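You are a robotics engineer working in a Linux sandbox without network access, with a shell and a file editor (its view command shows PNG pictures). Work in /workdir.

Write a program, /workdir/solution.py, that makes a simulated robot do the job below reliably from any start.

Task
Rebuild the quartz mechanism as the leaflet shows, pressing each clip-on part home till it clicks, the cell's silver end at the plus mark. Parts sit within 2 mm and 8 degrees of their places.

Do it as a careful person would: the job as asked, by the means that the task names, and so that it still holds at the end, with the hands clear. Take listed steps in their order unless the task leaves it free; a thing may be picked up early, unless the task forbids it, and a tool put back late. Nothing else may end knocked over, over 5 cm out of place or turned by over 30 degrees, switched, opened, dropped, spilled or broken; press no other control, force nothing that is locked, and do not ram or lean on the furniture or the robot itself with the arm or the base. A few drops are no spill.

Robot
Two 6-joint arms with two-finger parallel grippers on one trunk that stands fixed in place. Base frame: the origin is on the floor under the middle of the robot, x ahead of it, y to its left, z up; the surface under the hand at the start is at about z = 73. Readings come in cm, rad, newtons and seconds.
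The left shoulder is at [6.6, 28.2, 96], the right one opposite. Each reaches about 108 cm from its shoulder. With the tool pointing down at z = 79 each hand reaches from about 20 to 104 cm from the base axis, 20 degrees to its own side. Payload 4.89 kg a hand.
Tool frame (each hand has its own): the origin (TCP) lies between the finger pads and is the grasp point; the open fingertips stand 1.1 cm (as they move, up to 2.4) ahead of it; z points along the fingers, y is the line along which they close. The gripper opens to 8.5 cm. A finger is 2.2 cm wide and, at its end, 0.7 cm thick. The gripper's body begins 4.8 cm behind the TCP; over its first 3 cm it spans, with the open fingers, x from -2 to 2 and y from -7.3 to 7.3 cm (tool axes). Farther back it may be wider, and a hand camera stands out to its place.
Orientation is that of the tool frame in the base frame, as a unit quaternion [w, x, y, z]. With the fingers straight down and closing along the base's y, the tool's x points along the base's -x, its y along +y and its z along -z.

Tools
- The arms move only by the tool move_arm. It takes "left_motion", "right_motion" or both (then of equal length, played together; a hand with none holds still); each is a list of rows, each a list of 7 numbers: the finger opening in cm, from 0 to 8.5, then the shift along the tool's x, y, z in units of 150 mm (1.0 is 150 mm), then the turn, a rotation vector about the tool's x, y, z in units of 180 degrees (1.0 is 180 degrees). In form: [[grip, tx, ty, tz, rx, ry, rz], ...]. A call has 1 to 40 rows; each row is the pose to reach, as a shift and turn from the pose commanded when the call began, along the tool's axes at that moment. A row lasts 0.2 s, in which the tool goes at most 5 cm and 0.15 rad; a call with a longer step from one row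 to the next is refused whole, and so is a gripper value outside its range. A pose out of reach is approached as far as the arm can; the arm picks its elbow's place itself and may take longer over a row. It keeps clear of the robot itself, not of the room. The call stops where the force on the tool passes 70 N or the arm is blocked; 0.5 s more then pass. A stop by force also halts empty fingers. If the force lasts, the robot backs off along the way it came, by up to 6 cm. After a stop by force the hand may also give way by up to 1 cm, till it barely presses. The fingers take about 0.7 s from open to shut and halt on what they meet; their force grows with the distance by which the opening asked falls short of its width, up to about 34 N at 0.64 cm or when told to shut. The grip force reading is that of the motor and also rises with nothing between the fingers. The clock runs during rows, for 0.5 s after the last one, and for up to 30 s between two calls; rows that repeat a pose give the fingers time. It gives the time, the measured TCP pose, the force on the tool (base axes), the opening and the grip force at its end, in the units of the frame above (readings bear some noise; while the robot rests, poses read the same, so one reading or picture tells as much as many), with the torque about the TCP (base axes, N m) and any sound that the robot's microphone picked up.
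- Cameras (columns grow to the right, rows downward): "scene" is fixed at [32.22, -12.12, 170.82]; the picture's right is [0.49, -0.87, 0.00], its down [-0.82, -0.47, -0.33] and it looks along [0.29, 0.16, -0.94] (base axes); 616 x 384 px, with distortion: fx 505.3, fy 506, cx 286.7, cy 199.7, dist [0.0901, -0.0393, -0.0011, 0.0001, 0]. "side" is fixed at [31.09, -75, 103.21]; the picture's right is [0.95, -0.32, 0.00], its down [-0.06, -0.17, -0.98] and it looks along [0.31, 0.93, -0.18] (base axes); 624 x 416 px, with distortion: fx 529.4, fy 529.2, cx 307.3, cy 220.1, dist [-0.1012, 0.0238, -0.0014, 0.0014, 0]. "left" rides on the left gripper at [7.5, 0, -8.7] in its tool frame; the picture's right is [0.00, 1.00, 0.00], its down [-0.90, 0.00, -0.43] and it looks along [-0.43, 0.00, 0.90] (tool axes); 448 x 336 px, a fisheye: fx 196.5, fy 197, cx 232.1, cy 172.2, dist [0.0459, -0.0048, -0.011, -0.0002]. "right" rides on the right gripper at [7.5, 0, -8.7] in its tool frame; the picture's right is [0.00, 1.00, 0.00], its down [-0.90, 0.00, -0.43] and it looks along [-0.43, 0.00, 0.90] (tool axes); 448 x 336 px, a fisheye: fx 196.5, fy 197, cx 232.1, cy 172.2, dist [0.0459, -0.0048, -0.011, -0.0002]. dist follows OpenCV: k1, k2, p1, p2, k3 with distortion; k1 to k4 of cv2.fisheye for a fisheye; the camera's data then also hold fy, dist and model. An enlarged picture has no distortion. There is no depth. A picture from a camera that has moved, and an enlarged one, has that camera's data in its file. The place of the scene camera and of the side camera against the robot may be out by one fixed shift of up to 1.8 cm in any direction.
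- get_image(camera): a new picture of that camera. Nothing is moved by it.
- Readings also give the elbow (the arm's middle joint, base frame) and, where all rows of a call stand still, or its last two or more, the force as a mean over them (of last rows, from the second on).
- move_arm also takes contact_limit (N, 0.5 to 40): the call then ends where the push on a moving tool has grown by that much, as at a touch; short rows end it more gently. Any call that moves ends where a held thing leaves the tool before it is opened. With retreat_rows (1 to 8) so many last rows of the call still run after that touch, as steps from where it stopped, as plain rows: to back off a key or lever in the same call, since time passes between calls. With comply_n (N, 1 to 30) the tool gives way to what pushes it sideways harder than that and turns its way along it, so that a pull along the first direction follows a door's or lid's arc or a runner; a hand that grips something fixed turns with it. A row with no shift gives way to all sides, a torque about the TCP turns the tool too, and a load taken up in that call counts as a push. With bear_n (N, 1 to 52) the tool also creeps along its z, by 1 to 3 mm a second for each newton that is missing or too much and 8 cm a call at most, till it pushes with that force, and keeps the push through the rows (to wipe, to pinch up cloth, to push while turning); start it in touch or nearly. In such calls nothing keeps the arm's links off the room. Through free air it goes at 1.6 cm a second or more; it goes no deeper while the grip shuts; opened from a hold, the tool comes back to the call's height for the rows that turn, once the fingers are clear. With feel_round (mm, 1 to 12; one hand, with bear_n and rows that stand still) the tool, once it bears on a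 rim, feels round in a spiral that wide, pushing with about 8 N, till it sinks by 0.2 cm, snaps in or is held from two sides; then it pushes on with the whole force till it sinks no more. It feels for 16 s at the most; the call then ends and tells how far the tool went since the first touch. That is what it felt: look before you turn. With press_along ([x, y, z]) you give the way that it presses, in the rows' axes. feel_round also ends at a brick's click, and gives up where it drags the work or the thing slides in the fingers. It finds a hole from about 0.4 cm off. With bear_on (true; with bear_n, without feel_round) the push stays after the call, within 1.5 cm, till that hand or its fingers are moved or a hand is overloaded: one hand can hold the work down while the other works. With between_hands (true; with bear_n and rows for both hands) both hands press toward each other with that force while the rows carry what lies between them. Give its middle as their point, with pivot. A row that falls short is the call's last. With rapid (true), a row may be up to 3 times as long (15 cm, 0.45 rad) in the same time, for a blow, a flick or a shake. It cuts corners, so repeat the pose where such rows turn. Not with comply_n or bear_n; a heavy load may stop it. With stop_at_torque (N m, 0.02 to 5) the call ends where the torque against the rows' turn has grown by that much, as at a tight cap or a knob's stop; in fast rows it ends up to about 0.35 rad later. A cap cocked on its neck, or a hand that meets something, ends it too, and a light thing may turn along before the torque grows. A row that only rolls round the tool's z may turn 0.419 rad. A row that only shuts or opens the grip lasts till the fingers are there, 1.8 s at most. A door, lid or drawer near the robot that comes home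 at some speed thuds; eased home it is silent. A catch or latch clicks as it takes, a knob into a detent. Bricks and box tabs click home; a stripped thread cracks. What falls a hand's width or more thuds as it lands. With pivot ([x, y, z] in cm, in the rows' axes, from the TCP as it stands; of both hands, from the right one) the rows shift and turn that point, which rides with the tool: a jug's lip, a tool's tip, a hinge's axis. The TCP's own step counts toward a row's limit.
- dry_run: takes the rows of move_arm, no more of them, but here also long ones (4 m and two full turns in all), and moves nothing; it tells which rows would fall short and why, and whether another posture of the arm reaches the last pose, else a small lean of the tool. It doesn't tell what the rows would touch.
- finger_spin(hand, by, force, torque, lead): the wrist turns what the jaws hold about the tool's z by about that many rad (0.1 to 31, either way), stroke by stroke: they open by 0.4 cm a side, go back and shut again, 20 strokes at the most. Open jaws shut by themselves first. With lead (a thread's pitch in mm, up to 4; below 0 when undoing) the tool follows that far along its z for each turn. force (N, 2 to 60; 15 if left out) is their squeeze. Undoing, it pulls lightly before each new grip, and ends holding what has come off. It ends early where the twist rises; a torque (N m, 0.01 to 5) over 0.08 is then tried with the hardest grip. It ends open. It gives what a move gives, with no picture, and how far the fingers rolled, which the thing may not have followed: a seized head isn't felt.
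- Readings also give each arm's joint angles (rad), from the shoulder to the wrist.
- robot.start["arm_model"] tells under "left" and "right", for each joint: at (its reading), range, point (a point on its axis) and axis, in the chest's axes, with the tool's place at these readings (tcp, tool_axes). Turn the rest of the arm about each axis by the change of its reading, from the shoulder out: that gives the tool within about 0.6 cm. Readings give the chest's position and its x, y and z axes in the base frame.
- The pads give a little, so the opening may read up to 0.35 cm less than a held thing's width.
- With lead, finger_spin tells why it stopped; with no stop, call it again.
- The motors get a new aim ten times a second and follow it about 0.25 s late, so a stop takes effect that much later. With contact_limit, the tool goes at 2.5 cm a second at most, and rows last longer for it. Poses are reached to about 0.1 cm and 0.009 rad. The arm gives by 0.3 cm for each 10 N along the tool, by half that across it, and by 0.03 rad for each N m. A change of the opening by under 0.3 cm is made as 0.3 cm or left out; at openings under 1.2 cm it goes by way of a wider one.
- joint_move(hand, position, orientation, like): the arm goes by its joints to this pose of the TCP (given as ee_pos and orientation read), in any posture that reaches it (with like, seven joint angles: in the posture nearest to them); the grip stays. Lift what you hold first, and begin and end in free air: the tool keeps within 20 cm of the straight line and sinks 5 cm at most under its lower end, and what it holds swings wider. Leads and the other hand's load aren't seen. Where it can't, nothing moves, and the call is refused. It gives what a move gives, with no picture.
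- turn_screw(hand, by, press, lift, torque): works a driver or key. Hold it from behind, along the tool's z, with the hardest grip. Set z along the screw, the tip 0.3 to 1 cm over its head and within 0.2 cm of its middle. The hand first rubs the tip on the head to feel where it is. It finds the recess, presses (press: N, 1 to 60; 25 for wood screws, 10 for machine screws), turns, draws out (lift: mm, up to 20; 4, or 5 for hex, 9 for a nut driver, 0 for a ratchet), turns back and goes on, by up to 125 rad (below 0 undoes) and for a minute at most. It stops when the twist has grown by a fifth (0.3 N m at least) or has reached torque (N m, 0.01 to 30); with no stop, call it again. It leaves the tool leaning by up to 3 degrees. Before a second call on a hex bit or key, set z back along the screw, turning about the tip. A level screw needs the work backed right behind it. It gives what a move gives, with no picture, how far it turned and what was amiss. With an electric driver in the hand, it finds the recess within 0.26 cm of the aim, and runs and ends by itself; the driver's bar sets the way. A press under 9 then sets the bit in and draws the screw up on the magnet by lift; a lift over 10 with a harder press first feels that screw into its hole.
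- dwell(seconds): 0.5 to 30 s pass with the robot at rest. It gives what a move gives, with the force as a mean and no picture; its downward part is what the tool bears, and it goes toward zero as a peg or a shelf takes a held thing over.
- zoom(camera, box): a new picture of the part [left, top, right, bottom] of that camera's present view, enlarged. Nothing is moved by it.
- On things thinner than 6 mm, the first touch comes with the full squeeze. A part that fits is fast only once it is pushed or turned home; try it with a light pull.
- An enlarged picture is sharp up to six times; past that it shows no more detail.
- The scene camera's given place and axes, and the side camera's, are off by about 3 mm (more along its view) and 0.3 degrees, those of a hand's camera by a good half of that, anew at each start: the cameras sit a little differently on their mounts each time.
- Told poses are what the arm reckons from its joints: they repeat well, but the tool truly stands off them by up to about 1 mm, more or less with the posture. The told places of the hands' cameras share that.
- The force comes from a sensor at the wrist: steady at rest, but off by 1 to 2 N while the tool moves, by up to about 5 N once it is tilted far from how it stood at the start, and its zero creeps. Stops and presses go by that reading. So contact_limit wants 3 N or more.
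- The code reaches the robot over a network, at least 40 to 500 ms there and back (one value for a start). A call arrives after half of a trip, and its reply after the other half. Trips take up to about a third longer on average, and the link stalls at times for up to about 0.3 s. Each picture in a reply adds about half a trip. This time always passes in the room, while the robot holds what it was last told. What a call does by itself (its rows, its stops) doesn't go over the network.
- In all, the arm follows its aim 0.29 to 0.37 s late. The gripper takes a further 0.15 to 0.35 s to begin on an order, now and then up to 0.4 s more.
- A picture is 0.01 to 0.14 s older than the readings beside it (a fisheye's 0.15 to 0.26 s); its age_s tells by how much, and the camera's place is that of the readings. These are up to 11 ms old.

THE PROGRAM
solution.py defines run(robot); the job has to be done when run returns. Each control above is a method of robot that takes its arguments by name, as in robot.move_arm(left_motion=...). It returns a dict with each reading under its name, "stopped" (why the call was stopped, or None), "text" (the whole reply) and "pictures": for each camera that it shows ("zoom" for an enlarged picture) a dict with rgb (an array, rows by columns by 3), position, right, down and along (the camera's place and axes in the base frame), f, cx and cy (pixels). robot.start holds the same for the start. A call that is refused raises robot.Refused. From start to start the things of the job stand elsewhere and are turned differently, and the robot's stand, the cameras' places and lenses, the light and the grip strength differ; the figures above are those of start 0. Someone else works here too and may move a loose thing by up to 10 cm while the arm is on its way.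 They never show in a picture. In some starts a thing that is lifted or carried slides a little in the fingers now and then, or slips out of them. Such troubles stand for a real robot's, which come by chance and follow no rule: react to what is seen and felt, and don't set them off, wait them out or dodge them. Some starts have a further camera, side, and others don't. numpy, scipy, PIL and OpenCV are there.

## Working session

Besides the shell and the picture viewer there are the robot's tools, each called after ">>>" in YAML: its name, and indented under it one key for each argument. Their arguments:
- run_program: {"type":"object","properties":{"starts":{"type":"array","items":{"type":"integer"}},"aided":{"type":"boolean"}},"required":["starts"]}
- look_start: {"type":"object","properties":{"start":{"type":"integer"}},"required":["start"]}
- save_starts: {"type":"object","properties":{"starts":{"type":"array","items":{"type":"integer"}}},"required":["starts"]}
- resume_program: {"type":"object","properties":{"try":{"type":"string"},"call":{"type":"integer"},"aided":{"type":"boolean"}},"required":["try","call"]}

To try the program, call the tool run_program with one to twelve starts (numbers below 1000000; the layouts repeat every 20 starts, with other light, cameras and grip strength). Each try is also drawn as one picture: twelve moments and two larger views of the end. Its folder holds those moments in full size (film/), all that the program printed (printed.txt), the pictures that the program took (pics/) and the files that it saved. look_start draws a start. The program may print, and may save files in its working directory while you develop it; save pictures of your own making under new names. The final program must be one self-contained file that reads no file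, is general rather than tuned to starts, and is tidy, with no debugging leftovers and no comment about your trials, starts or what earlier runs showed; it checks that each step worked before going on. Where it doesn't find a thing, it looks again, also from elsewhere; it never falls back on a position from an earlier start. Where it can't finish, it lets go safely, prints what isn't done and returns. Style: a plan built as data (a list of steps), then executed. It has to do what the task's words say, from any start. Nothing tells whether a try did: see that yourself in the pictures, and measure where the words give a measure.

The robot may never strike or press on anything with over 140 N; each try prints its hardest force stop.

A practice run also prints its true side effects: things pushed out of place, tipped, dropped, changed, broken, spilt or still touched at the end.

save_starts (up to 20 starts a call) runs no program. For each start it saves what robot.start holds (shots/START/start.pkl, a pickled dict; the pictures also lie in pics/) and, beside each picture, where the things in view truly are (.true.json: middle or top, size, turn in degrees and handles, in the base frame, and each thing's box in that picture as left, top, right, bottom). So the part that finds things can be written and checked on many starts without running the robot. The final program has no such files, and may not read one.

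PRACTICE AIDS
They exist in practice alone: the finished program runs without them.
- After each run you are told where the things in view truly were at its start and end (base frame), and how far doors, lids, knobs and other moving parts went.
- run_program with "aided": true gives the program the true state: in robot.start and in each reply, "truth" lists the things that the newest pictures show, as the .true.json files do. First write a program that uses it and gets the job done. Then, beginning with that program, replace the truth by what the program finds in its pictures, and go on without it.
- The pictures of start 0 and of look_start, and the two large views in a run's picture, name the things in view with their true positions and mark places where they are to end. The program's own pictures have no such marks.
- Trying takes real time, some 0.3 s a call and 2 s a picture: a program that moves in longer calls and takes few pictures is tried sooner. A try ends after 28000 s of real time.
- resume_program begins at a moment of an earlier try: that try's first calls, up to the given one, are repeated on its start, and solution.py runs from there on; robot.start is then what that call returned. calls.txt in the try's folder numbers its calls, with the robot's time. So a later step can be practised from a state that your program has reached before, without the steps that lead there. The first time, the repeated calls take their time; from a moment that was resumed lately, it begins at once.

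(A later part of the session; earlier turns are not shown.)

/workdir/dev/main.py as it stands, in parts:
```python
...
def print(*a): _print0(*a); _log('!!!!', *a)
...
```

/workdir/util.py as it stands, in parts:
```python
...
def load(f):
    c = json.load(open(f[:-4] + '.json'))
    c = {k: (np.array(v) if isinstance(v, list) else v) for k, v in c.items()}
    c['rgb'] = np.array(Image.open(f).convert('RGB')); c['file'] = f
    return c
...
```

```bash
cd /workdir; grep -n "white gear" runs/043_start75/log.txt | head -20; awk '/== take white gear/{n++} n==1' runs/043_start75/log.txt | cut -c1-170 | head -50; ls runs | grep 034
```

```text
87:   find white gear 0.96 [36.3  4.7 75. ] 0
88:   LIKELIEST white gear 0.71 [36.3  4.7 75. ]
248:== take white gear c120 t210 rss 316 real 281
251:   fit140 white gear measure pic[124] sup 0.57 at [36.25   4.721 75.009] yaw 0.1 d [ 0.01 -0.01 -0.04] r [0.  0.  0.1]
252:   fit141 white gear measure pic[124] sup 0.58 at [36.25   4.721 75.009] yaw 0.1 d [ 0.02  0.   -0.04] r [ 0.   0.  -1.7]
253:   fit142 white gear measure pic[124] sup 0.58 at [36.251  4.721 75.008] yaw 9.1 d [ 0.   -0.02 -0.04] r [0.  0.  1.9]
263:!!!! take (white gear): the right arm fell short
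264:== recover white gear c133 t237 
269:== take white gear c137 t246 rss 316 real 322
275:   LOCATE white gear pics [141, 143, 145] around [38.8  1.9 74.2] sup 0.37 share 1.0 at [40.4   1.16 74.3 ] tilt 90 TRUE None 7s
279:   LOCATE white gear pics [147, 149, 151] around [34.8  2.1 74.2] sup 0.51 share 0.96 at [34.7   2.46 75.67] tilt 2 TRUE None 6s
280:   GRASP white gear merit 3.31 w 0.56 op 1.46 usual True grounded False erects False at [34.79  2.46 77.91] head 86 pitch 0 roll 2 lay 0.50 0s
287:== examine white gear c157 t298 
290:   fit479 white gear measure_held pic[159] sup 0.69 at [39.779  2.398 80.367] yaw -84.4 d [0.01 0.   0.  ] r [0.  0.3 0.1]
291:   fit480 white gear measure_held pic[159] sup 0.63 at [39.642  2.506 80.441] yaw -84.4 d [ 0.02 -0.    0.07] r [-0.   1.2  0.1]
292:   fit481 white gear measure_held pic[159] sup 0.68 at [39.773  2.402 80.388] yaw -84.5 d [0.01 0.   0.02] r [ 0.   0.5 -0. ]
293:   HELD white gear [ 0.013  0.    -3.013] change [0.007 0.    0.001] tilt [ 0.3 -0. ] sup 0.69 pic 159
294:== line_up white gear c159 t301 
297:!!!! line_up (white gear): the right arm fell short
298:== recover white gear c160 t305 
== take white gear c120 t210 rss 316 real 281
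 c121 t215 r n16 g8.50  -> [45.23, 3.7, 109.03] gap 8.47 F [0.4, -0.21, -0.35] 
 c123 t218 r n11 g3.00  -> [36.34, 4.7, 80.61] gap 3.05 F [0.74, 0.45, -0.23] 
   fit140 white gear measure pic[124] sup 0.57 at [36.25   4.721 75.009] yaw 0.1 d [ 0.01 -0.01 -0.04] r [0.  0.  0.1]
   fit141 white gear measure pic[124] sup 0.58 at [36.25   4.721 75.009] yaw 0.1 d [ 0.02  0.   -0.04] r [ 0.   0.  -1.7]
   fit142 white gear measure pic[124] sup 0.58 at [36.251  4.721 75.008] yaw 9.1 d [ 0.   -0.02 -0.04] r [0.  0.  1.9]
 c125 t220 r n2 g1.56  -> [36.29, 4.76, 80.6] gap 1.55 F [-0.1, -0.3, -0.1] 
 c126 t222 r n3 g1.56  -> [36.29, 4.75, 79.3] gap 1.55 F [0.55, 0.44, -0.22] 
 c127 t223 r n3 g1.56 con4.0 -> [36.22, 4.67, 77.99] gap 1.55 F [0.5, 0.9, -0.4] 
 c128 t225 r n2 g0.00  -> [36.28, 4.78, 77.98] gap 0.55 F [0.24, 0.19, -0.11] 
 c129 t227 l n5 g0.00  -> [40.82, 23.25, 92.86] gap 0.0 F [-0.9, 0.2, -0.6] 
 c130 t229 l n8 g0.00  -> [40.77, 14.7, 78.6] gap 0.0 F [-0.3, 0.7, -0.2] 
 c131 t231 l n4 g0.00 con4.0 -> [40.83, 14.65, 77.36] gap 0.0 F [-0.1, 0.1, 0.6] stopped in row 4 (left hand): the force on the tool changed by as much as was asked
 c132 t233 l n7 g0.00  -> [40.86, 14.69, 77.18] gap 0.0 F [-4.65, -0.57, 27.35] 
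 c133 t237 r n13 g0.00  -> [35.17, 3.34, 78.13] gap 0.55 F [14.8, 26.9, -0.3] 
!!!! take (white gear): the right arm fell short
== recover white gear c133 t237 
 c134 t238 l n5 g0.00  -> [40.8, 23.27, 90.77] gap 0.0 F [-0.1, -0.8, -0.6] 
 c135 t242 l n12 g0.00  -> [42.09, 41.97, 102.99] gap 0.0 F [-0.5, -0.4, -0.3] 
 c136 t244 r n2 g0.95  -> [34.67, 2.63, 78.02] gap 1.0 F [1.01, 0.84, -0.13] 
 c137 t246 r n6 g0.95  -> [34.72, 2.73, 83.25] gap 1.0 F [0.5, 0.5, -1.4] 
034_start35
```

```bash
cd /workdir; cat runs/034_start35/log.txt | cut -c1-190 | tail -60; python3 - <<'E'
import json,glob
f=glob.glob(f'shots/15/**/*scene*.true.json',recursive=True)
d=json.load(open(f[0])); d=d['things'] if isinstance(d,dict) else d
for t in d:
    if t['name'] in ('white gear','smoky cover','yellow gear','rotor','setting wheel','red cell'): print(t)
E
sed -n 294,330p runs/043_start75/log.txt | cut -c1-170; ls runs/043_start75/pics | grep -E "^(124|141|147|159)"; cat show.py
```

```text
== take white gear c113 t0
 c114 t200 r n10 g3.00  -> [36.31, 4.64, 80.67] gap 3.04 F [-0.21, 0.5, -0.05] 
   fit1 white gear measure pic[115] sup 0.73 at [36.337  4.735 74.97 ] yaw 0.4 d [ 0.   -0.05 -0.08] r [0.  0.  0.4]
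   fit2 white gear measure pic[115] sup 0.72 at [36.337  4.736 74.971] yaw 0.4 d [ 0.   -0.05 -0.08] r [ 0.   0.  -1.4]
   fit3 white gear measure pic[115] sup 0.72 at [36.337  4.737 74.974] yaw 9.4 d [-0.   -0.06 -0.08] r [0.  0.  2.2]
 c116 t202 r n1 g1.56  -> [36.32, 4.75, 80.59] gap 1.51 F [-0.2, 0.2, 0.1] 
 c117 t203 r n3 g1.56  -> [36.36, 4.77, 79.18] gap 1.51 F [-0.37, 0.36, 0.3] 
 c118 t205 r n3 g1.56 con4.0 -> [36.34, 4.75, 77.89] gap 1.51 F [-0.3, 0.4, -0.1] 
 c119 t206 r n2 g0.00  -> [36.34, 4.75, 77.89] gap 0.55 F [-0.21, 0.38, 0.13] 
 c120 t208 l n5 g0.00  -> [40.67, 23.28, 92.78] gap 0.0 F [-0.4, 0.0, 0.5] 
 c121 t211 l n8 g0.00  -> [40.62, 14.73, 78.5] gap 0.0 F [-1.9, 0.8, 0.5] 
 c122 t213 l n4 g0.00 con4.0 -> [40.72, 14.7, 77.36] gap 0.0 F [-1.3, -0.1, 1.9] stopped in row 4 (left hand): the force on the tool changed by as much as was asked
 c123 t214 l n3 g0.00  -> [40.71, 14.68, 77.31] gap 0.0 F [-2.13, -0.05, 6.56] 
 c124 t216 l n3 g0.00  -> [40.73, 14.69, 77.23] gap 0.0 F [-3.05, -0.42, 12.4] 
 c125 t217 l n3 g0.00  -> [40.74, 14.7, 77.21] gap 0.0 F [-4.12, -0.72, 19.42] 
 c126 t218 l n3 g0.00  -> [40.76, 14.7, 77.19] gap 0.0 F [-5.08, 1.11, 28.43] 
 c127 t220 l n3 g0.00  -> [40.78, 14.69, 77.18] gap 0.0 F [-5.91, 1.63, 35.27] 
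 c128 t221 r n3 g0.00  -> [36.3, 4.76, 77.91] gap 0.55 F [2.7, -0.13, -0.06] 
 c129 t223 r n3 g0.00  -> [36.22, 4.79, 77.9] gap 0.55 F [4.11, 2.91, -0.02] 
 c130 t224 r n3 g0.00  -> [36.13, 4.81, 77.88] gap 0.55 F [4.07, 3.22, 0.02] 
 c131 t226 r n3 g0.00  -> [36.03, 4.82, 77.91] gap 0.55 F [5.51, 5.75, 0.01] 
 c132 t227 r n3 g0.00  -> [35.89, 4.82, 77.93] gap 0.55 F [6.41, 5.38, -0.14] 
 c133 t229 r n3 g0.00  -> [35.78, 4.83, 77.97] gap 0.55 F [5.37, 5.76, -0.25] 
 c134 t230 r n3 g0.00  -> [35.73, 4.82, 77.96] gap 0.55 F [5.63, 5.42, -0.19] 
 c135 t232 r n3 g0.00  -> [35.58, 4.81, 77.96] gap 0.55 F [6.86, 6.58, -0.07] 
 c136 t233 r n3 g0.00  -> [35.47, 4.84, 78.03] gap 0.55 F [7.23, 7.41, -0.15] 
 c137 t234 r n3 g0.00  -> [35.38, 4.83, 78.02] gap 0.55 F [7.11, 6.83, 0.01] 
 c138 t236 r n3 g0.00  -> [34.98, 4.54, 77.95] gap 0.55 F [4.72, 5.44, -0.1] 
 c139 t238 r n3 g0.00  -> [34.84, 4.54, 77.96] gap 0.55 F [-0.12, 0.31, -0.17] 
Traceback (most recent call last):
  File "solution.py", line 1578, in run
    try: _run0(robot)
         ~~~~~^^^^^^^
  File "solution.py", line 1467, in run
    if attempt(action, subject):
       ~~~~~~~^^^^^^^^^^^^^^^^^
  File "solution.py", line 1458, in attempt
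    getattr(shop, action)(subject)
    ~~~~~~~~~~~~~~~~~~~~~^^^^^^^^^
  File "solution.py", line 1562, in g
    return f(self, subject)
  File "solution.py", line 1257, in take
    self.draw_off_cover(name)
    ~~~~~~~~~~~~~~~~~~~^^^^^^
  File "solution.py", line 1595, in _draw
    raise StopIteration
StopIteration

{'name': 'rotor', 'centre': [41.8, -1.7, 73.9], 'size': [0.9, 0.9, 1.9], 'yaw': 161.0, 'tilt': 0, 'foot_top_z': [73.0, 74.9]}
{'name': 'white gear', 'centre': [36.3, 4.7, 75.7], 'size': [2.3, 2.3, 1.6], 'yaw': -86.0, 'tilt': 1, 'foot_top_z': [74.9, 76.5], 'box': [219, 245, 231, 257]}
{'name': 'yellow gear', 'centre': [37.2, 28.8, 73.7], 'size': [2.7, 2.7, 1.4], 'yaw': 81.0, 'tilt': 0, 'foot_top_z': [73.0, 74.4], 'box': [150, 163, 164, 176]}
{'name': 'smoky cover', 'centre': [39.6, 9.1, 74.1], 'size': [10.1, 5.9, 2.2], 'yaw': 97.0, 'tilt': 0, 'foot_top_z': [73.0, 75.2], 'box': [196, 200, 252, 253]}
{'name': 'setting wheel', 'centre': [51.3, -31.9, 73.6], 'size': [1.5, 1.5, 1.2], 'yaw': 78.0, 'tilt': 0, 'foot_top_z': [73.0, 74.1], 'box': [402, 334, 411, 343]}
{'name': 'red cell', 'centre': [49.0, -23.8, 74.7], 'size': [5.0, 1.4, 1.4], 'yaw': 59.0, 'tilt': 0, 'foot_top_z': [74.0, 75.4], 'box': [362, 301, 376, 328]}
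== line_up white gear c159 t301 
   HOME [52.807  4.414 77.777]
 c160 t305 r n13 g0.00  -> [52.85, 4.6, 80.78] gap 0.53 F [-3.3, 0.66, 21.31] 
!!!! line_up (white gear): the right arm fell short
== recover white gear c160 t305 
 c161 t307 r n5 g0.00  -> [52.86, 4.46, 82.37] gap 0.53 F [1.1, -0.4, -1.5] 
!!!! recover (white gear): the right arm fell short
== take white gear c161 t307 rss 316 real 392
== examine white gear c161 t307 
   HOME [52.807  4.414 77.777]
 c162 t310 r n11 g0.00  -> [39.83, 1.43, 83.47] gap 0.53 F [0.39, 0.49, -0.09] 
   fit482 white gear measure_held pic[163] sup 0.54 at [39.875  1.408 80.458] yaw -79.2 d [0.01 0.   0.  ] r [ 0.   0.  -0.2]
   fit483 white gear measure_held pic[163] sup 0.71 at [39.876  1.389 80.666] yaw -72.3 d [ 0.08 -0.01  0.18] r [-0.9  2.2  0.6]
   fit484 white gear measure_held pic[163] sup 0.68 at [39.939  1.353 80.487] yaw -80.2 d [ 0.01  0.   -0.  ] r [-0.1 -0.7 -0.5]
   HELD white gear [-0.088 -0.005 -2.804] change [-0.101 -0.005  0.209] tilt [14.5  1. ] sup 0.71 pic 163
== line_up white gear c163 t310 
   HOME [53.292  4.077 77.5  ]
 c164 t315 r n12 g0.00  -> [53.22, 4.23, 80.92] gap 0.53 F [-9.08, -2.44, 31.49] 
!!!! line_up (white gear): the right arm fell short
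== recover white gear c164 t315 
 c165 t316 r n4 g0.00  -> [53.25, 4.1, 81.99] gap 0.53 F [0.9, -0.3, -0.6] 
!!!! recover (white gear): the right arm fell short
== take white gear c165 t316 rss 316 real 407
== examine white gear c165 t316 
   HOME [53.292  4.077 77.5  ]
 c166 t320 r n11 g0.00  -> [41.31, 0.1, 83.44] gap 0.53 F [0.39, -0.59, 0.31] 
   fit485 white gear measure_held pic[167] sup 0.70 at [40.813  0.445 80.702] yaw -72.5 d [-0.01  0.   -0.  ] r [ 0.   0.4 -0.2]
   fit486 white gear measure_held pic[167] sup 0.83 at [40.828  0.439 80.715] yaw -72.3 d [-0.01 -0.    0.02] r [-0.   2.5  0.2]
   fit487 white gear measure_held pic[167] sup 0.72 at [40.839  0.434 80.599] yaw -72.1 d [ 0.08 -0.01  0.12] r [0.  0.3 0.4]
   HELD white gear [-0.11  -0.001 -2.802] change [-0.023  0.003  0.002] tilt [14.8  0.9] sup 0.7 pic 167
== line_up white gear c167 t320 
   HOME [53.289  4.081 77.5  ]
 c168 t324 r n12 g0.00  -> [53.33, 4.15, 80.96] gap 0.53 F [-8.48, -2.48, 32.05] 
!!!! line_up (white gear): the right arm fell short
== recover white gear c168 t324 
 c169 t325 r n4 g0.00  -> [53.32, 4.09, 81.96] gap 0.53 F [1.1, 0.0, -0.9] 
!!!! recover (white gear): the right arm fell short
147_zoom.json
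147_zoom.png
"""show.py RUN fit ids -> v/a.png overlays"""
import sys
from off import *
def fits_of(run):
    d=sorted(glob.glob(f'/workdir/runs/{run}*'))[0]; V={v.n:v for v in views_of(d.split('/')[-1])}
    sh=lambda n: HOUSING if n=='housing' else SHAPES.get(n)
    return {i:(n,sh(n),P,[V[k] for k in ns],[(sh(a),b) for a,b in shades]) for i,n,P,ns,shades in pickle.load(open(d+'/fits.pkl','rb'))},V
def overlay(v,shape,T,shades=(),scale=2):
    im=cv2.resize((255*(v.rgb/255.)**0.7).astype(np.uint8),None,fx=scale,fy=scale,interpolation=cv2.INTER_CUBIC)
    E=v.outline(shape,T,shades,4) if shape else []
    if len(E):
        uv=np.round((v.trace(E,T)[0]+.5)*scale-.5).astype(int)
        for a in (0,1):
            for b in (0,1): im[uv[:,1]+a,uv[:,0]+b]=(0,255,0)
    return im[::-1,::-1]
if __name__=='__main__':
    ims=[];lab=[];run=None
    for a in sys.argv[1:]:
        if '_' in a: F,V=fits_of(a); run=a; continue
        if a[0]=='p': ims.append(overlay(V[int(a[1:])],None,None))
        else: n,s,P,vs,shades=F[int(a)]; ims.append(overlay(vs[-1],s,P,shades))
        lab.append(run[9:]+':'+a)
    n=len(ims); cols=n if n<=3 else 2 if n==4 else 3 if n<=9 else 4
    sheet(ims,'a',cols,{1:896,2:700,3:520,4:400}[cols],labels=lab)
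```

```bash
cd /workdir; python3 show.py 043_start75 p124 p147 p149 p159
```

```text
(no output)
```

View /workdir/v/a.png

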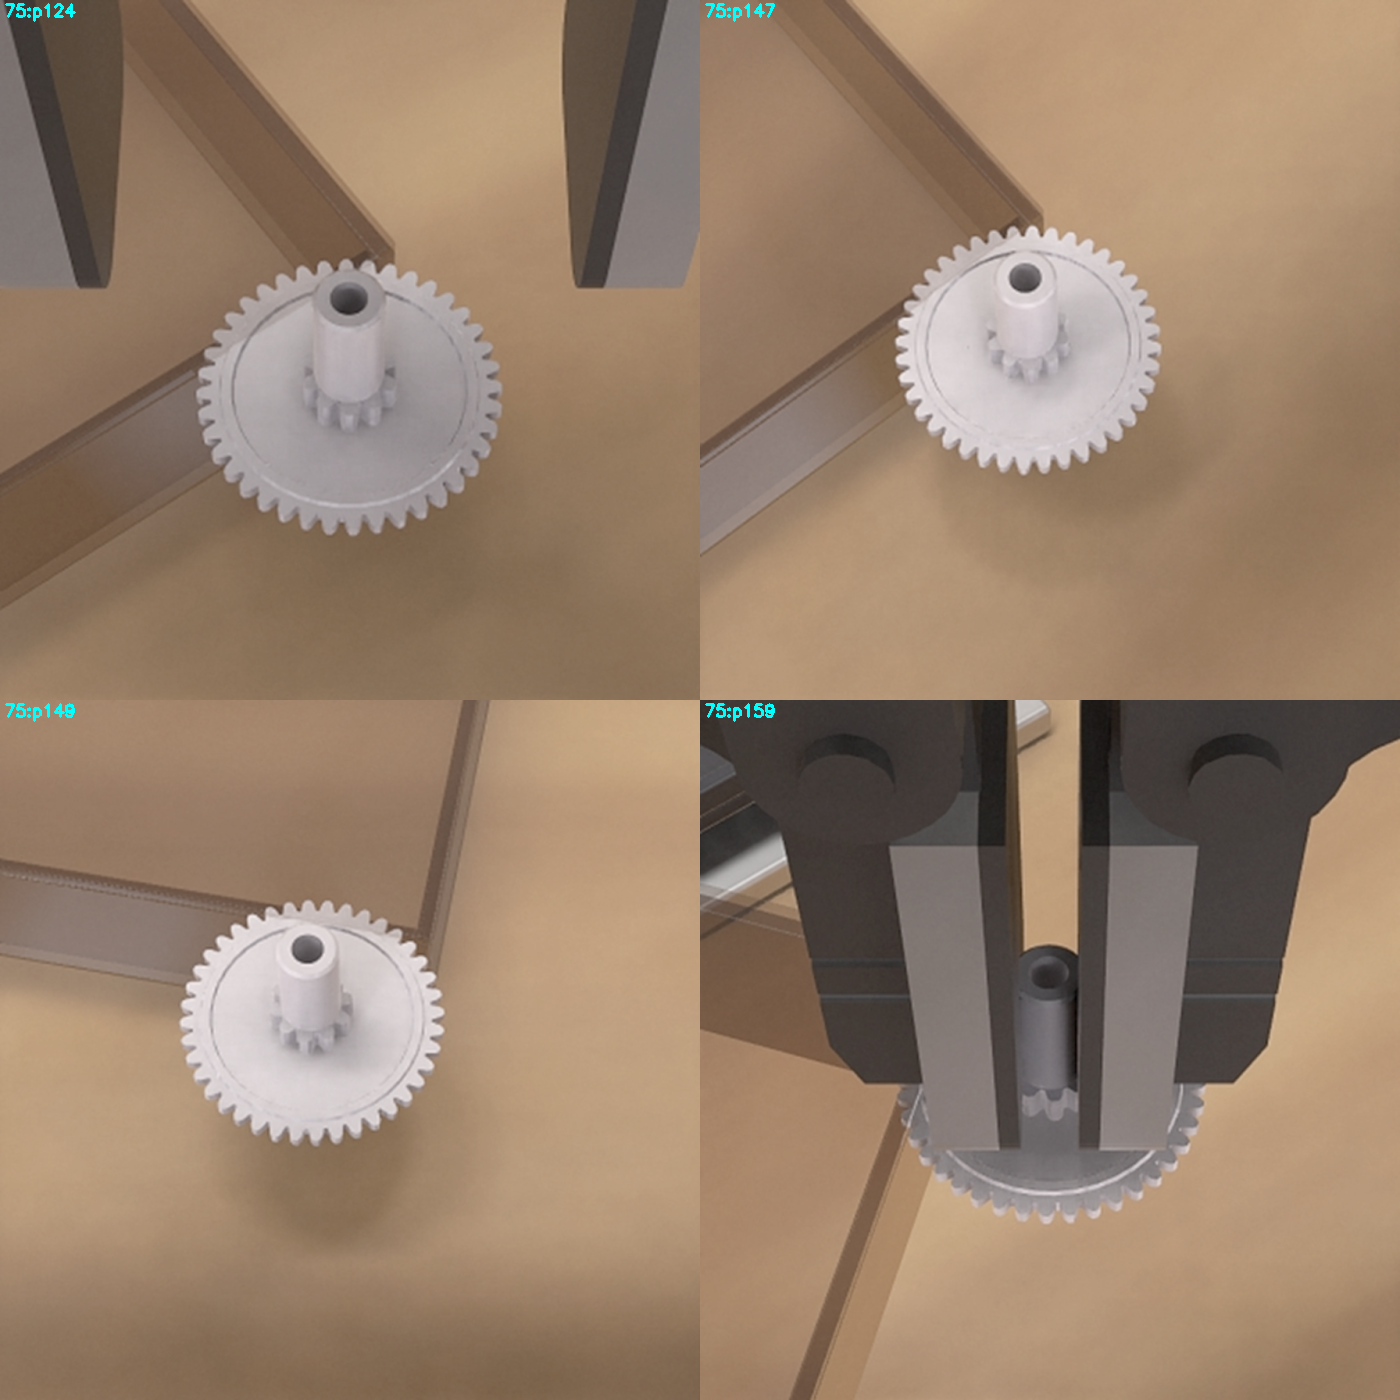

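```bash
cd /workdir; cat build.py; cat src/c_fitting.py | sed -n 1,172p; grep -n "" runs/043_start61/log.txt | grep -B12 -A12 -m1 "fell short" | cut -c1-220
```

```text
"""build.py [dev files...]: solution.py from src (+ dev wrappers)"""
import sys, glob
parts=['src/head.py']+sorted(glob.glob('src/?_*.py'))+['dev/%s.py'%a for a in sys.argv[1:]]
text=open(parts[0]).read()+''.join('\n\n'+open(p).read() for p in parts[1:])
compile(text,'solution.py','exec'); open('solution.py','w').write(text); print(len(text.splitlines()),'lines')
# ---------------------------------------------------------------- fitting shapes to pictures

Fit = namedtuple("Fit", "pose support")
BINS = 8


class View:
    """A picture without distortion, and where its camera stood."""

    def __init__(self, picture, camera, shades=()):
        self.rgb, self.camera, self.shades = picture["rgb"], camera, list(shades)
        self.finger_row, self.maps, self.up = np.inf, {}, UP
        self.f, self.centre = picture["f"], np.array([picture["cx"], picture["cy"]])
        self.eye, self.size = camera[:3, 3], np.array(self.rgb.shape[1::-1])
        self.smooth = cv2.GaussianBlur(self.rgb.astype(np.float32), (0, 0), 0.7)

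    def project(self, points):
        seen = carry(inv(self.camera), points)
        return self.f * seen[..., :2] / seen[..., 2:] + self.centre

    def shrunk(self, scale):
        rgb = cv2.resize(self.rgb, None, fx=scale, fy=scale, interpolation=cv2.INTER_AREA)
        cx, cy = (self.centre + 0.5) * scale - 0.5
        return View({"rgb": rgb, "f": self.f * scale, "cx": cx, "cy": cy}, self.camera, self.shades)

    def on_level(self, pixels, point):
        """Where the lines of sight through these pixels meet the level plane through a point."""
        flat = (np.asarray(pixels, float) - self.centre) / self.f
        way = np.concatenate([flat, np.ones_like(flat[..., :1])], axis=-1) @ self.camera[:3, :3].T
        return self.eye + way * ((point - self.eye) @ self.up) / (way @ self.up)[..., None]

    def inside(self, pixels, margin=0):
        return ((pixels > margin) & (pixels < self.size - 1 - margin)).all(axis=-1)

    def sample(self, pixels):
        return cv2.remap(self.smooth, pixels.astype(np.float32), None, cv2.INTER_CUBIC,
                         borderMode=cv2.BORDER_REPLICATE)

    def outline(self, shape, T, shades=(), spacing=5.0):
        """The shape's edges that this view sees, as points and tangents in the shape's frame."""
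        step = spacing * max(norm(self.eye - T[:3, 3]), 8) / self.f
        edges = np.vstack([solid.edges(carry(inv(T), self.eye), step) for solid in shape])
        edges = edges[self.inside(self.project(carry(T, edges[:, :3])), 6)]
        return edges[~hidden(carry(T, edges[:, :3]), self.eye, [(shape, T), *shades, *self.shades])]

    def trace(self, edges, T):
        """Pixels and normals of edges in the picture."""
        pixels = self.project(carry(T, edges[:, :3]))
        ahead = self.project(carry(T, edges[:, :3] + 1e-3 * edges[:, 3:]))
        return pixels, unit(ahead - pixels)[:, ::-1] * [1, -1]

    def edge_offsets(self, pixels, normals, reach):
        """How far along each normal the picture has an edge, and how clear that is (0 to 1)."""
        steps = np.arange(-reach - 1, reach + 1.01, 0.5)
        across = pixels[:, None] + steps[None, :, None] * normals[:, None]
        along = normals[:, None, ::-1] * [-1, 1]
        profile = sum(self.sample(across + k * along) for k in (-1.5, 0, 1.5)) / 3
        slope, steps = norm(profile[:, 2:] - profile[:, :-2], axis=2), steps[2:-2]
        left, middle, right = slope[:, :-2], slope[:, 1:-1], slope[:, 2:]
        peaks = middle * (middle >= left) * (middle > right) * np.exp(-(steps / reach) ** 2)
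        best = np.arange(len(peaks)), peaks.argmax(axis=1)
        a, b, c = left[best], middle[best], right[best]
        clear = np.clip((b / (profile.mean(axis=(1, 2)) + 20) - 0.03) / 0.12, 0, 1) * (peaks[best] > 0)
        return np.where(clear > 0, steps[best[1]] + 0.25 * (a - c) / (a - 2 * b + c - 1e-6), 0), clear

    def edge_maps(self, slack):
        """For each direction, how clearly an edge runs so within slack pixels of each pixel."""
        dx, dy = (cv2.Sobel(self.smooth, -1, *order) / 8 for order in ((1, 0), (0, 1)))
        light = cv2.blur(self.smooth.mean(axis=2), (9, 9)) + 20
        angles = np.arange(BINS) * np.pi / BINS
        slopes = np.array([norm(np.cos(a) * dx + np.sin(a) * dy, axis=2) / light for a in angles])
        whole = slopes.max(axis=0) + 1e-6
        maps = (slopes / whole) ** 8 * whole ** 2 / (whole ** 2 + 0.05 ** 2)
        disc = cv2.getStructuringElement(cv2.MORPH_ELLIPSE, (2 * slack + 1,) * 2)
        maps = [cv2.GaussianBlur(cv2.dilate(m.astype(np.float32), disc), (0, 0), 1.0) for m in maps]
        return [m - cv2.blur(m, (41, 41)) / 2 for m in maps]


def edge_scores(maps, pixels, normals, width, height):
    """How well these edges match the maps, for each shift to the right and down."""
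    bins = np.round(np.arctan2(normals[:, 1], normals[:, 0]) * BINS / np.pi).astype(int) % BINS
    return sum(maps[k][v:v + height, u:u + width] for k, (u, v) in zip(bins, np.round(pixels).astype(int))) / len(bins)


def search(shape, poses, view, radius, shades=(), slack=1):
    """Each pose, shifted on its level by up to radius to where it matches best; the best first."""
    span = int(np.ceil(radius * view.f / norm(view.eye - poses[0][:3, 3])))
    if slack not in view.maps:
        view.maps[slack] = view.edge_maps(slack)
    maps = [np.pad(m, span) for m in view.maps[slack]]
    found = []
    for T in poses:
        edges = view.outline(shape, T, shades)
        if len(edges) < 8:
            found.append(Fit(T, -1.0))
            continue
        pixels, normals = view.trace(edges[::1 + len(edges) // 250], T)
        score = edge_scores(maps, pixels, normals, 2 * span + 1, 2 * span + 1)
        shift = np.array(np.unravel_index(score.argmax(), score.shape))[::-1] - span
        middle = carry(T, edges[:, :3].mean(axis=0))
        moved = view.on_level(view.project(middle) + shift, middle) - middle
        found.append(Fit(twist(moved) @ T, float(score.max())))
    return sorted(found, key=lambda match: -match.support)


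def apart(edges, eye, spacing):
    """Those edges that are not seen in the same place as another."""
    across = np.cross(edges[:, :3], unit(eye))
    return edges[np.unique(np.round(across / spacing), axis=0, return_index=True)[1]]


def search_all_round(shape, middle, size, views, places, count):
    """The shape in so many chance turns, each with its middle at the place where all views match best."""
    pad, centre, outlines, found = 90, places.mean(axis=0), {}, []
    maps = [np.pad(view.edge_maps(1), ((0, 0), (pad, pad), (pad, pad))) for view in views]
    spots = [np.round(view.project(places).clip(-30, view.size + 30)).astype(int) + pad for view in views]
    windows = [(spot.min(axis=0), np.ptp(spot, axis=0) + 1, spot - spot.min(axis=0)) for spot in spots]
    for turn in Rotation.random(count).as_rotvec():
        T, score = twist(centre, turn) @ twist(-middle), 0
        for view, edge_maps, (corner, extent, spot) in zip(views, maps, windows):
            eye = carry(inv(T), view.eye)
            side = tuple(np.round(6 * unit(eye - middle)))
            if side not in outlines:
                edges = np.vstack([solid.edges(eye, size / 12) for solid in shape])
                outlines[side] = apart(edges[~hidden(edges[:, :3], eye, [(shape, np.eye(4))])], eye, size / 6)
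            pixels, normals = view.trace(outlines[side], T)
            scores = edge_scores(edge_maps, pixels - view.project(centre) + corner, normals, *extent)
            score = score + (scores[spot[:, 1], spot[:, 0]] - 0.25) * len(pixels)
        found.append(Fit(twist(places[score.argmax()] - centre) @ T, score.max()))
    return sorted(found, key=lambda match: -match.support)


def best_of(fits):
    return max(fits, key=lambda match: match.support)


def fit(shape, T, views, play, shades=(), reaches=(6, 4, 3, 2.5, 2, 2), prior=None, frame=None):
    """The pose at which the shape's edges lie on the pictures'.

    It may leave the prior pose by about play (three shifts, three turns), reckoned in the given
    frame. The support is the share of the edges that the pictures bear out.
    """
    prior = T if prior is None else prior
    frame = prior if frame is None else frame
    local = inv(frame) @ prior
    state, stiffness = untwist(inv(frame) @ T @ inv(local)), np.maximum(play, 1e-5) ** -2.0
    for count, reach in enumerate(reaches):
        if count % 3 == 0:
            outlines = [(view, view.outline(shape, T, shades)) for view in views]
            outlines = [(view, edges) for view, edges in outlines if len(edges)]
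        if not outlines:
            return Fit(T, 0.0)
        slopes, offsets, clear = [], [], []
        for view, edges in outlines:
            pixels, normals = view.trace(edges, T)
            seen = carry(inv(view.camera) @ T, edges[:, :3])
            pull = np.column_stack([normals, -(normals * seen[:, :2]).sum(axis=1) / seen[:, 2]])
            pull = view.f / seen[:, 2:] * pull @ view.camera[:3, :3].T @ frame[:3, :3]
            lever = carry(inv(frame) @ T, edges[:, :3]) - state[:3]
            slopes.append(np.hstack([pull, np.cross(lever, pull)]))
            for kept, more in zip((offsets, clear), view.edge_offsets(pixels, normals, reach)):
                kept.append(more)
        slopes, offsets, clear = np.vstack(slopes), np.concatenate(offsets), np.concatenate(clear)
        change = np.zeros(6)
        for _ in range(4):
            weights = clear / (1 + ((offsets - slopes @ change) / (0.3 * reach)) ** 2) ** 2 / 4
            change = np.linalg.solve(slopes.T @ (slopes * weights[:, None]) + np.diag(stiffness),
                                     slopes.T @ (weights * offsets) - stiffness * state)
        state = state + change
        T = frame @ twist(state[:3], state[3:]) @ local
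    borne_out = np.minimum(3 * clear, 1) * (np.abs(offsets - slopes @ change) < 0.9)
    return Fit(T, float(borne_out.mean()))
244: c123 t263 r n10 g4.70 con4.0 -> [41.87, -1.34, 76.8] gap 4.73 F [-0.3, 2.2, 2.0] 
245: c124 t265 r n3 g4.70  -> [41.87, -1.34, 76.81] gap 4.73 F [-0.41, 2.21, 2.12] 
246: c125 t266 r n3 g4.70 con4.0 -> [42.55, -1.38, 75.63] gap 4.73 F [-0.2, 2.3, 2.5] 
247: c126 t268 r n2 g0.00  -> [42.55, -1.39, 75.64] gap 3.81 F [-0.3, 2.2, 2.36] 
248: c127 t270 r n3 g0.00  -> [42.54, -1.46, 78.2] gap 3.81 F [0.1, 2.0, 2.3] 
249:   LAY circuit card cost 0.21 PROP pitch 36 roll 0 tilt 12 drop 0.03
250: c128 t277 r n29 g0.00  -> [43.16, -22.23, 83.47] gap 3.81 F [0.3, 2.5, 2.2] 
251: c129 t279 r n6 g0.00  -> [43.25, -24.66, 77.84] gap 3.81 F [0.0, 2.7, 3.1] 
252: c130 t281 r n3 g0.00  -> [43.27, -24.66, 76.47] gap 3.81 F [0.06, 2.32, 3.05] 
253: c131 t282 r n2 g0.00 con3.0 -> [43.27, -24.67, 75.65] gap 3.81 F [-0.2, 2.5, 3.2] 
254: c132 t284 r n2 g5.01  -> [43.26, -24.67, 75.64] gap 5.01 F [-0.23, 2.55, 3.21] 
255: c133 t286 r n7 g5.01  -> [41.21, -24.85, 78.65] gap 5.01 F [-0.2, 2.9, 2.2] 
256:!!!! take (circuit card): the right arm fell short
257:== recover circuit card c133 t286 
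258: c134 t288 r n6 g5.01  -> [41.12, -24.84, 79.03] gap 5.01 F [-0.3, 2.7, 2.5] 
259:!!!! recover (circuit card): the right arm fell short
260:== take circuit card c134 t288 rss 310 real 359
261: c135 t289 r n13 g8.50  -> [41.12, -24.84, 79.04] gap 8.48 F [-0.5, 2.5, 2.5] 
262:!!!! take (circuit card): the right arm fell short
263:== recover circuit card c135 t289 
264: c136 t291 r n5 g8.50  -> [41.12, -24.84, 79.04] gap 8.48 F [-0.3, 2.4, 2.4] 
265:!!!! recover (circuit card): the right arm fell short
266:== take circuit card c136 t291 rss 310 real 361
267: c137 t292 r n13 g8.50  -> [41.12, -24.84, 79.04] gap 8.48 F [-0.6, 2.5, 2.6] 
268:!!!! take (circuit card): the right arm fell short
```

```bash
cd /workdir; for s in 5 6 7; do grep -h "^EXP" runs/045_start$s/log.txt | grep -E "u0|u0.0" | cut -c5-150; done; grep -h "^EXP" runs/044_start*/log.txt | cut -c5-150 | grep -v uNone | head -40
```

```text
gold c p-30 F9 u0.05 m0.6 t0 | tilt 90 sup 0.88 z -0.02 -0.03 -0.03 F 8 7 gap 1.15 1.15 gf 0.3 -> (75.6, 90) OK
gold c p-45 F3 u0.05 m0.6 t0 | tilt 90 sup 0.90 z -0.01 -0.01 0.00 F 2 1 gap 1.15 1.15 gf 3.5 -> (75.6, 90) OK
gold c p-30 F25 u0.1 m0.6 t0 | tilt 90 sup 0.88 z -0.03 -0.04 -0.02 F 25 26 gap 1.21 1.15 gf 3.2 -> (74.6, 90) OK
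gold c p-12 F25 u0.1 m0.6 t0 | tilt 90 sup 0.94 z -0.02 -0.04 -0.04 F 24 24 gap 1.15 1.15 gf 5.7 -> (74.5, 90) OK
gold c p-40 F9 u0 m0.4 t0 | tilt 90 sup 0.67 z 0.00 -0.01 -0.02 F 8 8 gap 1.15 1.15 gf 0.8 -> (75.3, 90) OK
gold c p0 F9 u0.03 m0.5 t0 | tilt 90 sup 0.84 z -0.01 -0.01 0.00 F 8 8 gap 1.08 1.08 gf 0.3 -> (73.1, 90) 
circui p-30 F9 u0.05 m0.6 t0 | tilt 90 sup 0.82 z -0.06 -0.07 -0.01 F 8 10 gap 3.80 3.80 gf 1.3 -> (75.4, 90) OK
circui p-45 F3 u0.05 m0.6 t0 | tilt 90 sup 0.80 z -0.05 -0.05 0.01 F 3 5 gap 3.80 3.80 gf 0.1 -> (75.6, 90) OK
circui p-30 F25 u0.1 m0.6 t0 | tilt 90 sup 0.83 z -0.07 -0.05 0.02 F 25 25 gap 3.80 3.73 gf 0.0 -> (73.2, 90) 
circui p-12 F25 u0.1 m0.6 t0 | tilt 90 sup 0.83 z -0.09 -0.08 0.00 F 25 26 gap 3.80 3.80 gf 10.1 -> (74.7, 90) OK
circui p-40 F9 u0 m0.4 t0 | tilt 90 sup 0.86 z -0.05 -0.05 0.00 F 9 10 gap 3.80 3.80 gf 1.6 -> (75.4, 90) OK
circui p0 F9 u0.03 m0.5 t0 | tilt 90 sup 0.85 z -0.05 -0.06 0.02 F 8 9 gap 3.76 3.76 gf 2.0 -> (75.4, 90) OK
hanger p-30 F9 u0.05 m0.6 t0 | tilt 0 sup 0.91 z -0.04 -0.05 0.00 F 8 9 gap 3.01 3.01 gf 4.8 -> (75.3, 0) OK
hanger p-45 F3 u0.05 m0.6 t0 | tilt 0 sup 0.83 z -0.02 -0.02 0.02 F 3 3 gap 3.01 2.95 gf 1.0 -> (73.1, 0) 
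hanger p-30 F25 u0.1 m0.6 t0 | tilt 0 sup 0.82 z -0.02 -0.05 -0.01 F 25 25 gap 3.04 2.95 gf 3.0 -> (73.1, 0) 
hanger p-12 F25 u0.1 m0.6 t0 | tilt 0 sup 0.88 z -0.06 -0.05 -0.00 F 26 26 gap 2.95 2.95 gf 4.7 -> (75.5, 0) OK
hanger p-40 F9 u0 m0.4 t0 | tilt 0 sup 0.85 z -0.03 -0.04 0.00 F 8 9 gap 3.01 3.01 gf 2.2 -> (75.2, 0) OK
hanger p0 F9 u0.03 m0.5 t0 | tilt 0 sup 0.83 z -0.03 -0.04 0.02 F 9 10 gap 2.95 2.92 gf 0.8 -> (73.1, 0) 
gold c p-30 F9 u0.05 m0.6 t0 | tilt 90 sup 0.96 z -0.04 -0.04 -0.03 F 8 9 gap 1.16 1.16 gf 2.5 -> (75.3, 90) OK
gold c p-45 F3 u0.05 m0.6 t0 | tilt 90 sup 0.94 z -0.04 -0.04 -0.04 F 3 5 gap 1.16 1.16 gf 2.7 -> (75.4, 90) OK
gold c p-30 F25 u0.1 m0.6 t0 | tilt 90 sup 0.95 z -0.05 -0.06 -0.05 F 24 25 gap 1.16 1.16 gf 3.9 -> (74.6, 90) OK
gold c p-12 F25 u0.1 m0.6 t0 | tilt 90 sup 0.95 z -0.04 -0.05 -0.05 F 24 25 gap 1.16 1.16 gf 13.0 -> (74.6, 90) OK
gold c p-40 F9 u0 m0.4 t0 | tilt 90 sup 0.95 z -0.05 -0.06 -0.05 F 8 9 gap 1.16 1.16 gf 4.3 -> (75.3, 90) OK
gold c p0 F9 u0.03 m0.5 t0 | tilt 90 sup 0.96 z -0.03 -0.04 -0.04 F 10 10 gap 1.20 1.12 gf 1.8 -> (73.1, 90) 
circui p-30 F9 u0.05 m0.6 t0 | tilt 90 sup 0.85 z -0.10 -0.11 -0.02 F 8 10 gap 3.80 3.80 gf 1.8 -> (75.4, 90) OK
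circui p-45 F3 u0.05 m0.6 t0 | tilt 90 sup 0.90 z -0.09 -0.09 -0.01 F 3 5 gap 3.80 3.80 gf 0.7 -> (75.7, 90) OK
circui p-30 F25 u0.1 m0.6 t0 | tilt 90 sup 0.83 z -0.10 -0.10 -0.07 F 25 25 gap 4.16 3.80 gf 4.0 -> (73.5, 90) 
circui p-12 F25 u0.1 m0.6 t0 | tilt 90 sup 0.86 z -0.11 -0.11 -0.03 F 24 25 gap 3.76 3.76 gf 27.4 -> (73.6, 90) 
circui p-40 F9 u0 m0.4 t0 | tilt 90 sup 0.80 z -0.06 -0.07 -0.01 F 9 10 gap 3.80 3.80 gf 5.2 -> (75.4, 90) OK
circui p0 F9 u0.03 m0.5 t0 | tilt 90 sup 0.94 z -0.09 -0.10 -0.01 F 8 11 gap 3.84 3.76 gf 3.0 -> (75.3, 90) OK
hanger p-30 F9 u0.05 m0.6 t0 | tilt 0 sup 0.88 z -0.06 -0.07 -0.02 F 11 11 gap 3.00 3.00 gf 0.0 -> (73.1, 0) 
hanger p-45 F3 u0.05 m0.6 t0 | tilt 0 sup 0.83 z -0.08 -0.08 -0.03 F 2 4 gap 3.00 3.00 gf 3.0 -> (75.5, 0) OK
hanger p-30 F25 u0.1 m0.6 t0 | tilt 0 sup 0.85 z -0.06 -0.06 -0.03 F 26 26 gap 3.00 2.36 gf 11.9 -> (73.1, 0) 
hanger p-12 F25 u0.1 m0.6 t0 | tilt 0 sup 0.82 z -0.07 -0.08 -0.01 F 24 1 gap 2.96 2.96 gf 2.7 -> (75.5, 0) OK
hanger p-40 F9 u0 m0.4 t0 | tilt 0 sup 0.84 z -0.05 -0.06 -0.02 F 8 9 gap 3.00 3.00 gf 4.1 -> (75.6, 0) OK
hanger p0 F9 u0.03 m0.5 t0 | tilt 0 sup 0.81 z -0.08 -0.09 0.03 F 9 11 gap 3.04 2.96 gf 1.4 -> (73.1, 0) 
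gold c p-30 F9 u0.05 m0.6 t0 | tilt 90 sup 0.94 z -0.05 -0.06 -0.05 F 8 8 gap 1.16 1.16 gf 0.0 -> (73.1, 90) 
gold c p-45 F3 u0.05 m0.6 t0 | tilt 90 sup 0.93 z -0.05 -0.05 -0.05 F 3 4 gap 1.16 1.16 gf 6.2 -> (75.5, 90) OK
gold c p-30 F25 u0.1 m0.6 t0 | tilt 90 sup 0.94 z -0.07 -0.08 0.01 F 26 25 gap 1.04 1.04 gf 0.2 -> (73.1, 90) 
gold c p-12 F25 u0.1 m0.6 t0 | tilt 85 sup 0.60 z -0.06 -0.08 -0.08 F 24 25 gap 1.20 1.16 gf 29.3 -> (73.1, 85) 
gold c p-40 F9 u0 m0.4 t0 | tilt 85 sup 0.58 z -0.03 -0.04 -0.04 F 8 9 gap 1.20 1.20 gf 5.2 -> (75.4, 87) OK
gold c p0 F9 u0.03 m0.5 t0 | tilt 85 sup 0.58 z -0.07 -0.07 -0.06 F 9 10 gap 1.16 1.12 gf 0.8 -> (73.1, 85) 
circui p-30 F9 u0.05 m0.6 t0 | tilt 90 sup 0.71 z -0.10 -0.11 -0.01 F 8 10 gap 3.80 3.72 gf 9.6 -> (73.1, 90) 
circui p-45 F3 u0.05 m0.6 t0 | tilt 90 sup 0.71 z -0.09 -0.09 -0.02 F 3 4 gap 3.80 3.80 gf 0.5 -> (75.5, 88) OK
circui p-30 F25 u0.1 m0.6 t0 | tilt 89 sup 0.74 z -0.10 -0.10 -0.03 F 24 26 gap 3.80 3.80 gf 11.9 -> (75.6, 88) OK
circui p-12 F25 u0.1 m0.6 t0 | tilt 90 sup 0.75 z -0.10 -0.11 -0.04 F 24 25 gap 3.76 3.68 gf 27.7 -> (73.1, 90) 
circui p-40 F9 u0 m0.4 t0 | tilt 90 sup 0.59 z -0.08 -0.09 -0.02 F 8 8 gap 3.80 3.80 gf 4.2 -> (75.3, 89) OK
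circui p0 F9 u0.03 m0.5 t0 | tilt 90 sup 0.64 z -0.09 -0.10 -0.03 F 9 10 gap 3.76 3.76 gf 5.6 -> (75.2, 90) OK
hanger p-30 F9 u0.05 m0.6 t0 | tilt 0 sup 0.88 z -0.11 -0.11 -0.04 F 8 9 gap 3.00 3.00 gf 7.3 -> (75.3, 0) OK
hanger p-45 F3 u0.05 m0.6 t0 | tilt 0 sup 0.82 z -0.09 -0.09 -0.05 F 2 2 gap 3.00 3.00 gf 0.1 -> (73.1, 0) 
hanger p-30 F25 u0.1 m0.6 t0 | tilt 0 sup 0.83 z -0.10 -0.10 -0.08 F 25 25 gap 3.12 2.96 gf 2.2 -> (73.4, 0) 
hanger p-12 F25 u0.1 m0.6 t0 | tilt 0 sup 0.81 z -0.11 -0.09 -0.05 F 24 23 gap 2.96 2.96 gf 4.2 -> (74.4, 0) OK
hanger p-40 F9 u0 m0.4 t0 | tilt 0 sup 0.81 z -0.09 -0.09 -0.04 F 8 9 gap 3.00 3.00 gf 5.3 -> (75.3, 0) OK
hanger p0 F9 u0.03 m0.5 t0 | tilt 0 sup 0.68 z -0.11 -0.12 -0.02 F 9 10 gap 3.04 2.96 gf 1.1 -> (73.1, 0) 
```

```bash
cd /workdir; grep -h -A16 "erects True" runs/042_start*/log.txt | grep -v "^   fit" | cut -c1-150 | grep -A13 "contact merit" | grep -E "GRASP|g0\.|!!!!|HELD" | cut -c1-140
```

```text
   GRASP gold contact merit 3.99 w 0.13 op 2.08 usual True grounded False erects True at [ 54.   -18.66  76.56] head 91 pitch -0 roll 0 lay 
 c425 t1384 r n2 g0.00  -> [54.03, -18.69, 76.6] gap 0.17 F [0.09, 0.18, 1.39] 
 c426 t1387 r n2 g0.65  -> [54.03, -18.69, 76.6] gap 0.61 F [0.06, 0.18, 1.35] 
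 c427 t1388 r n3 g0.65  -> [54.03, -18.71, 76.81] gap 0.61 F [-0.22, 0.26, 1.23] 
 c428 t1390 r n2 g0.00  -> [54.03, -18.71, 76.8] gap 0.17 F [-0.18, 0.21, 1.23] 
 c429 t1392 r n3 g0.00  -> [54.03, -18.69, 79.34] gap 0.17 F [0.1, 0.7, 0.5] 
 c430 t1398 r n20 g0.00  -> [69.82, 2.95, 83.44] gap 0.17 F [0.02, 0.19, 0.54] 
   GRASP silver contact merit 4.48 w 0.13 op 2.59 usual True grounded False erects True at [ 50.86 -21.16  76.56] head 94 pitch 0 roll 0 lay
 c207 t500 r n2 g0.00  -> [50.9, -21.2, 76.52] gap 0.16 F [-0.05, 0.17, 0.43] 
 c208 t502 r n2 g0.65  -> [50.9, -21.2, 76.53] gap 0.68 F [-0.07, 0.08, 0.43] 
 c209 t503 r n3 g0.65  -> [50.87, -21.2, 76.84] gap 0.68 F [-0.11, 0.13, -0.02] 
 c210 t504 r n2 g0.00  -> [50.87, -21.2, 76.84] gap 0.12 F [-0.03, 0.19, -0.18] 
 c211 t506 r n3 g0.00  -> [50.86, -21.18, 79.28] gap 0.12 F [0.2, -0.1, -0.5] 
 c212 t511 r n24 g0.00  -> [70.69, 8.63, 83.39] gap 0.12 F [0.31, 0.3, 0.25] 
   GRASP silver contact merit 4.40 w 0.13 op 2.49 usual True grounded False erects True at [ 50.8  -19.54  76.56] head -87 pitch -0 roll -0 
 c325 t805 r n2 g0.00  -> [50.82, -19.61, 76.59] gap 0.16 F [-0.14, -0.03, 0.24] 
 c326 t807 r n2 g0.65  -> [50.81, -19.61, 76.59] gap 0.6 F [-0.16, -0.01, 0.18] 
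 c327 t808 r n3 g0.65  -> [50.81, -19.61, 76.86] gap 0.6 F [-0.26, 0.12, -0.2] 
 c328 t810 r n2 g0.00  -> [50.8, -19.61, 76.86] gap 0.12 F [-0.18, 0.15, -0.3] 
 c329 t811 r n3 g0.00  -> [50.82, -19.58, 79.31] gap 0.12 F [-0.3, 0.5, -0.5] 
 c330 t817 r n24 g0.00  -> [70.47, 8.62, 83.32] gap 0.12 F [0.11, 0.32, -0.2] 
   GRASP gold contact merit 4.29 w 0.13 op 2.38 usual True grounded False erects True at [ 54.5  -26.52  76.56] head -177 pitch -0 roll 0 la
 c441 t1120 r n2 g0.00  -> [54.48, -26.52, 76.59] gap 0.16 F [-0.12, 0.29, -0.1] 
 c442 t1122 r n2 g0.65  -> [54.48, -26.52, 76.59] gap 0.6 F [-0.09, 0.25, -0.1] 
 c443 t1124 r n3 g0.65  -> [54.48, -26.5, 76.87] gap 0.6 F [0.02, 0.28, -0.58] 
 c444 t1125 r n2 g0.00  -> [54.48, -26.5, 76.87] gap 0.0 F [0.13, 0.32, -0.63] 
 c445 t1126 r n3 g0.00  -> [54.46, -26.51, 79.34] gap 0.0 F [0.2, 0.2, -1.1] 
!!!! take (gold contact): the gold contact is not in the fingers
 c446 t1128 r n2 g0.65  -> [54.47, -26.51, 79.34] gap 0.6 F [-0.03, 0.16, -0.94] 
   GRASP gold contact merit 3.65 w 0.13 op 1.75 usual True grounded False erects True at [ 54.58 -26.42  76.56] head 174 pitch -0 roll 0 lay
 c548 t1457 r n2 g0.00  -> [54.59, -26.39, 76.55] gap 0.2 F [0.38, 0.38, 0.23] 
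 c549 t1458 r n2 g0.65  -> [54.59, -26.39, 76.55] gap 0.6 F [0.38, 0.41, 0.18] 
 c550 t1460 r n3 g0.65  -> [54.57, -26.38, 76.81] gap 0.6 F [0.52, 0.47, -0.08] 
 c551 t1461 r n2 g0.00  -> [54.57, -26.38, 76.81] gap 0.16 F [0.56, 0.47, -0.12] 
 c552 t1463 r n3 g0.00  -> [54.56, -26.4, 79.31] gap 0.16 F [0.5, 0.3, -0.5] 
 c553 t1467 r n19 g0.00  -> [67.74, -4.17, 83.41] gap 0.16 F [-0.16, 0.22, -0.38] 
```

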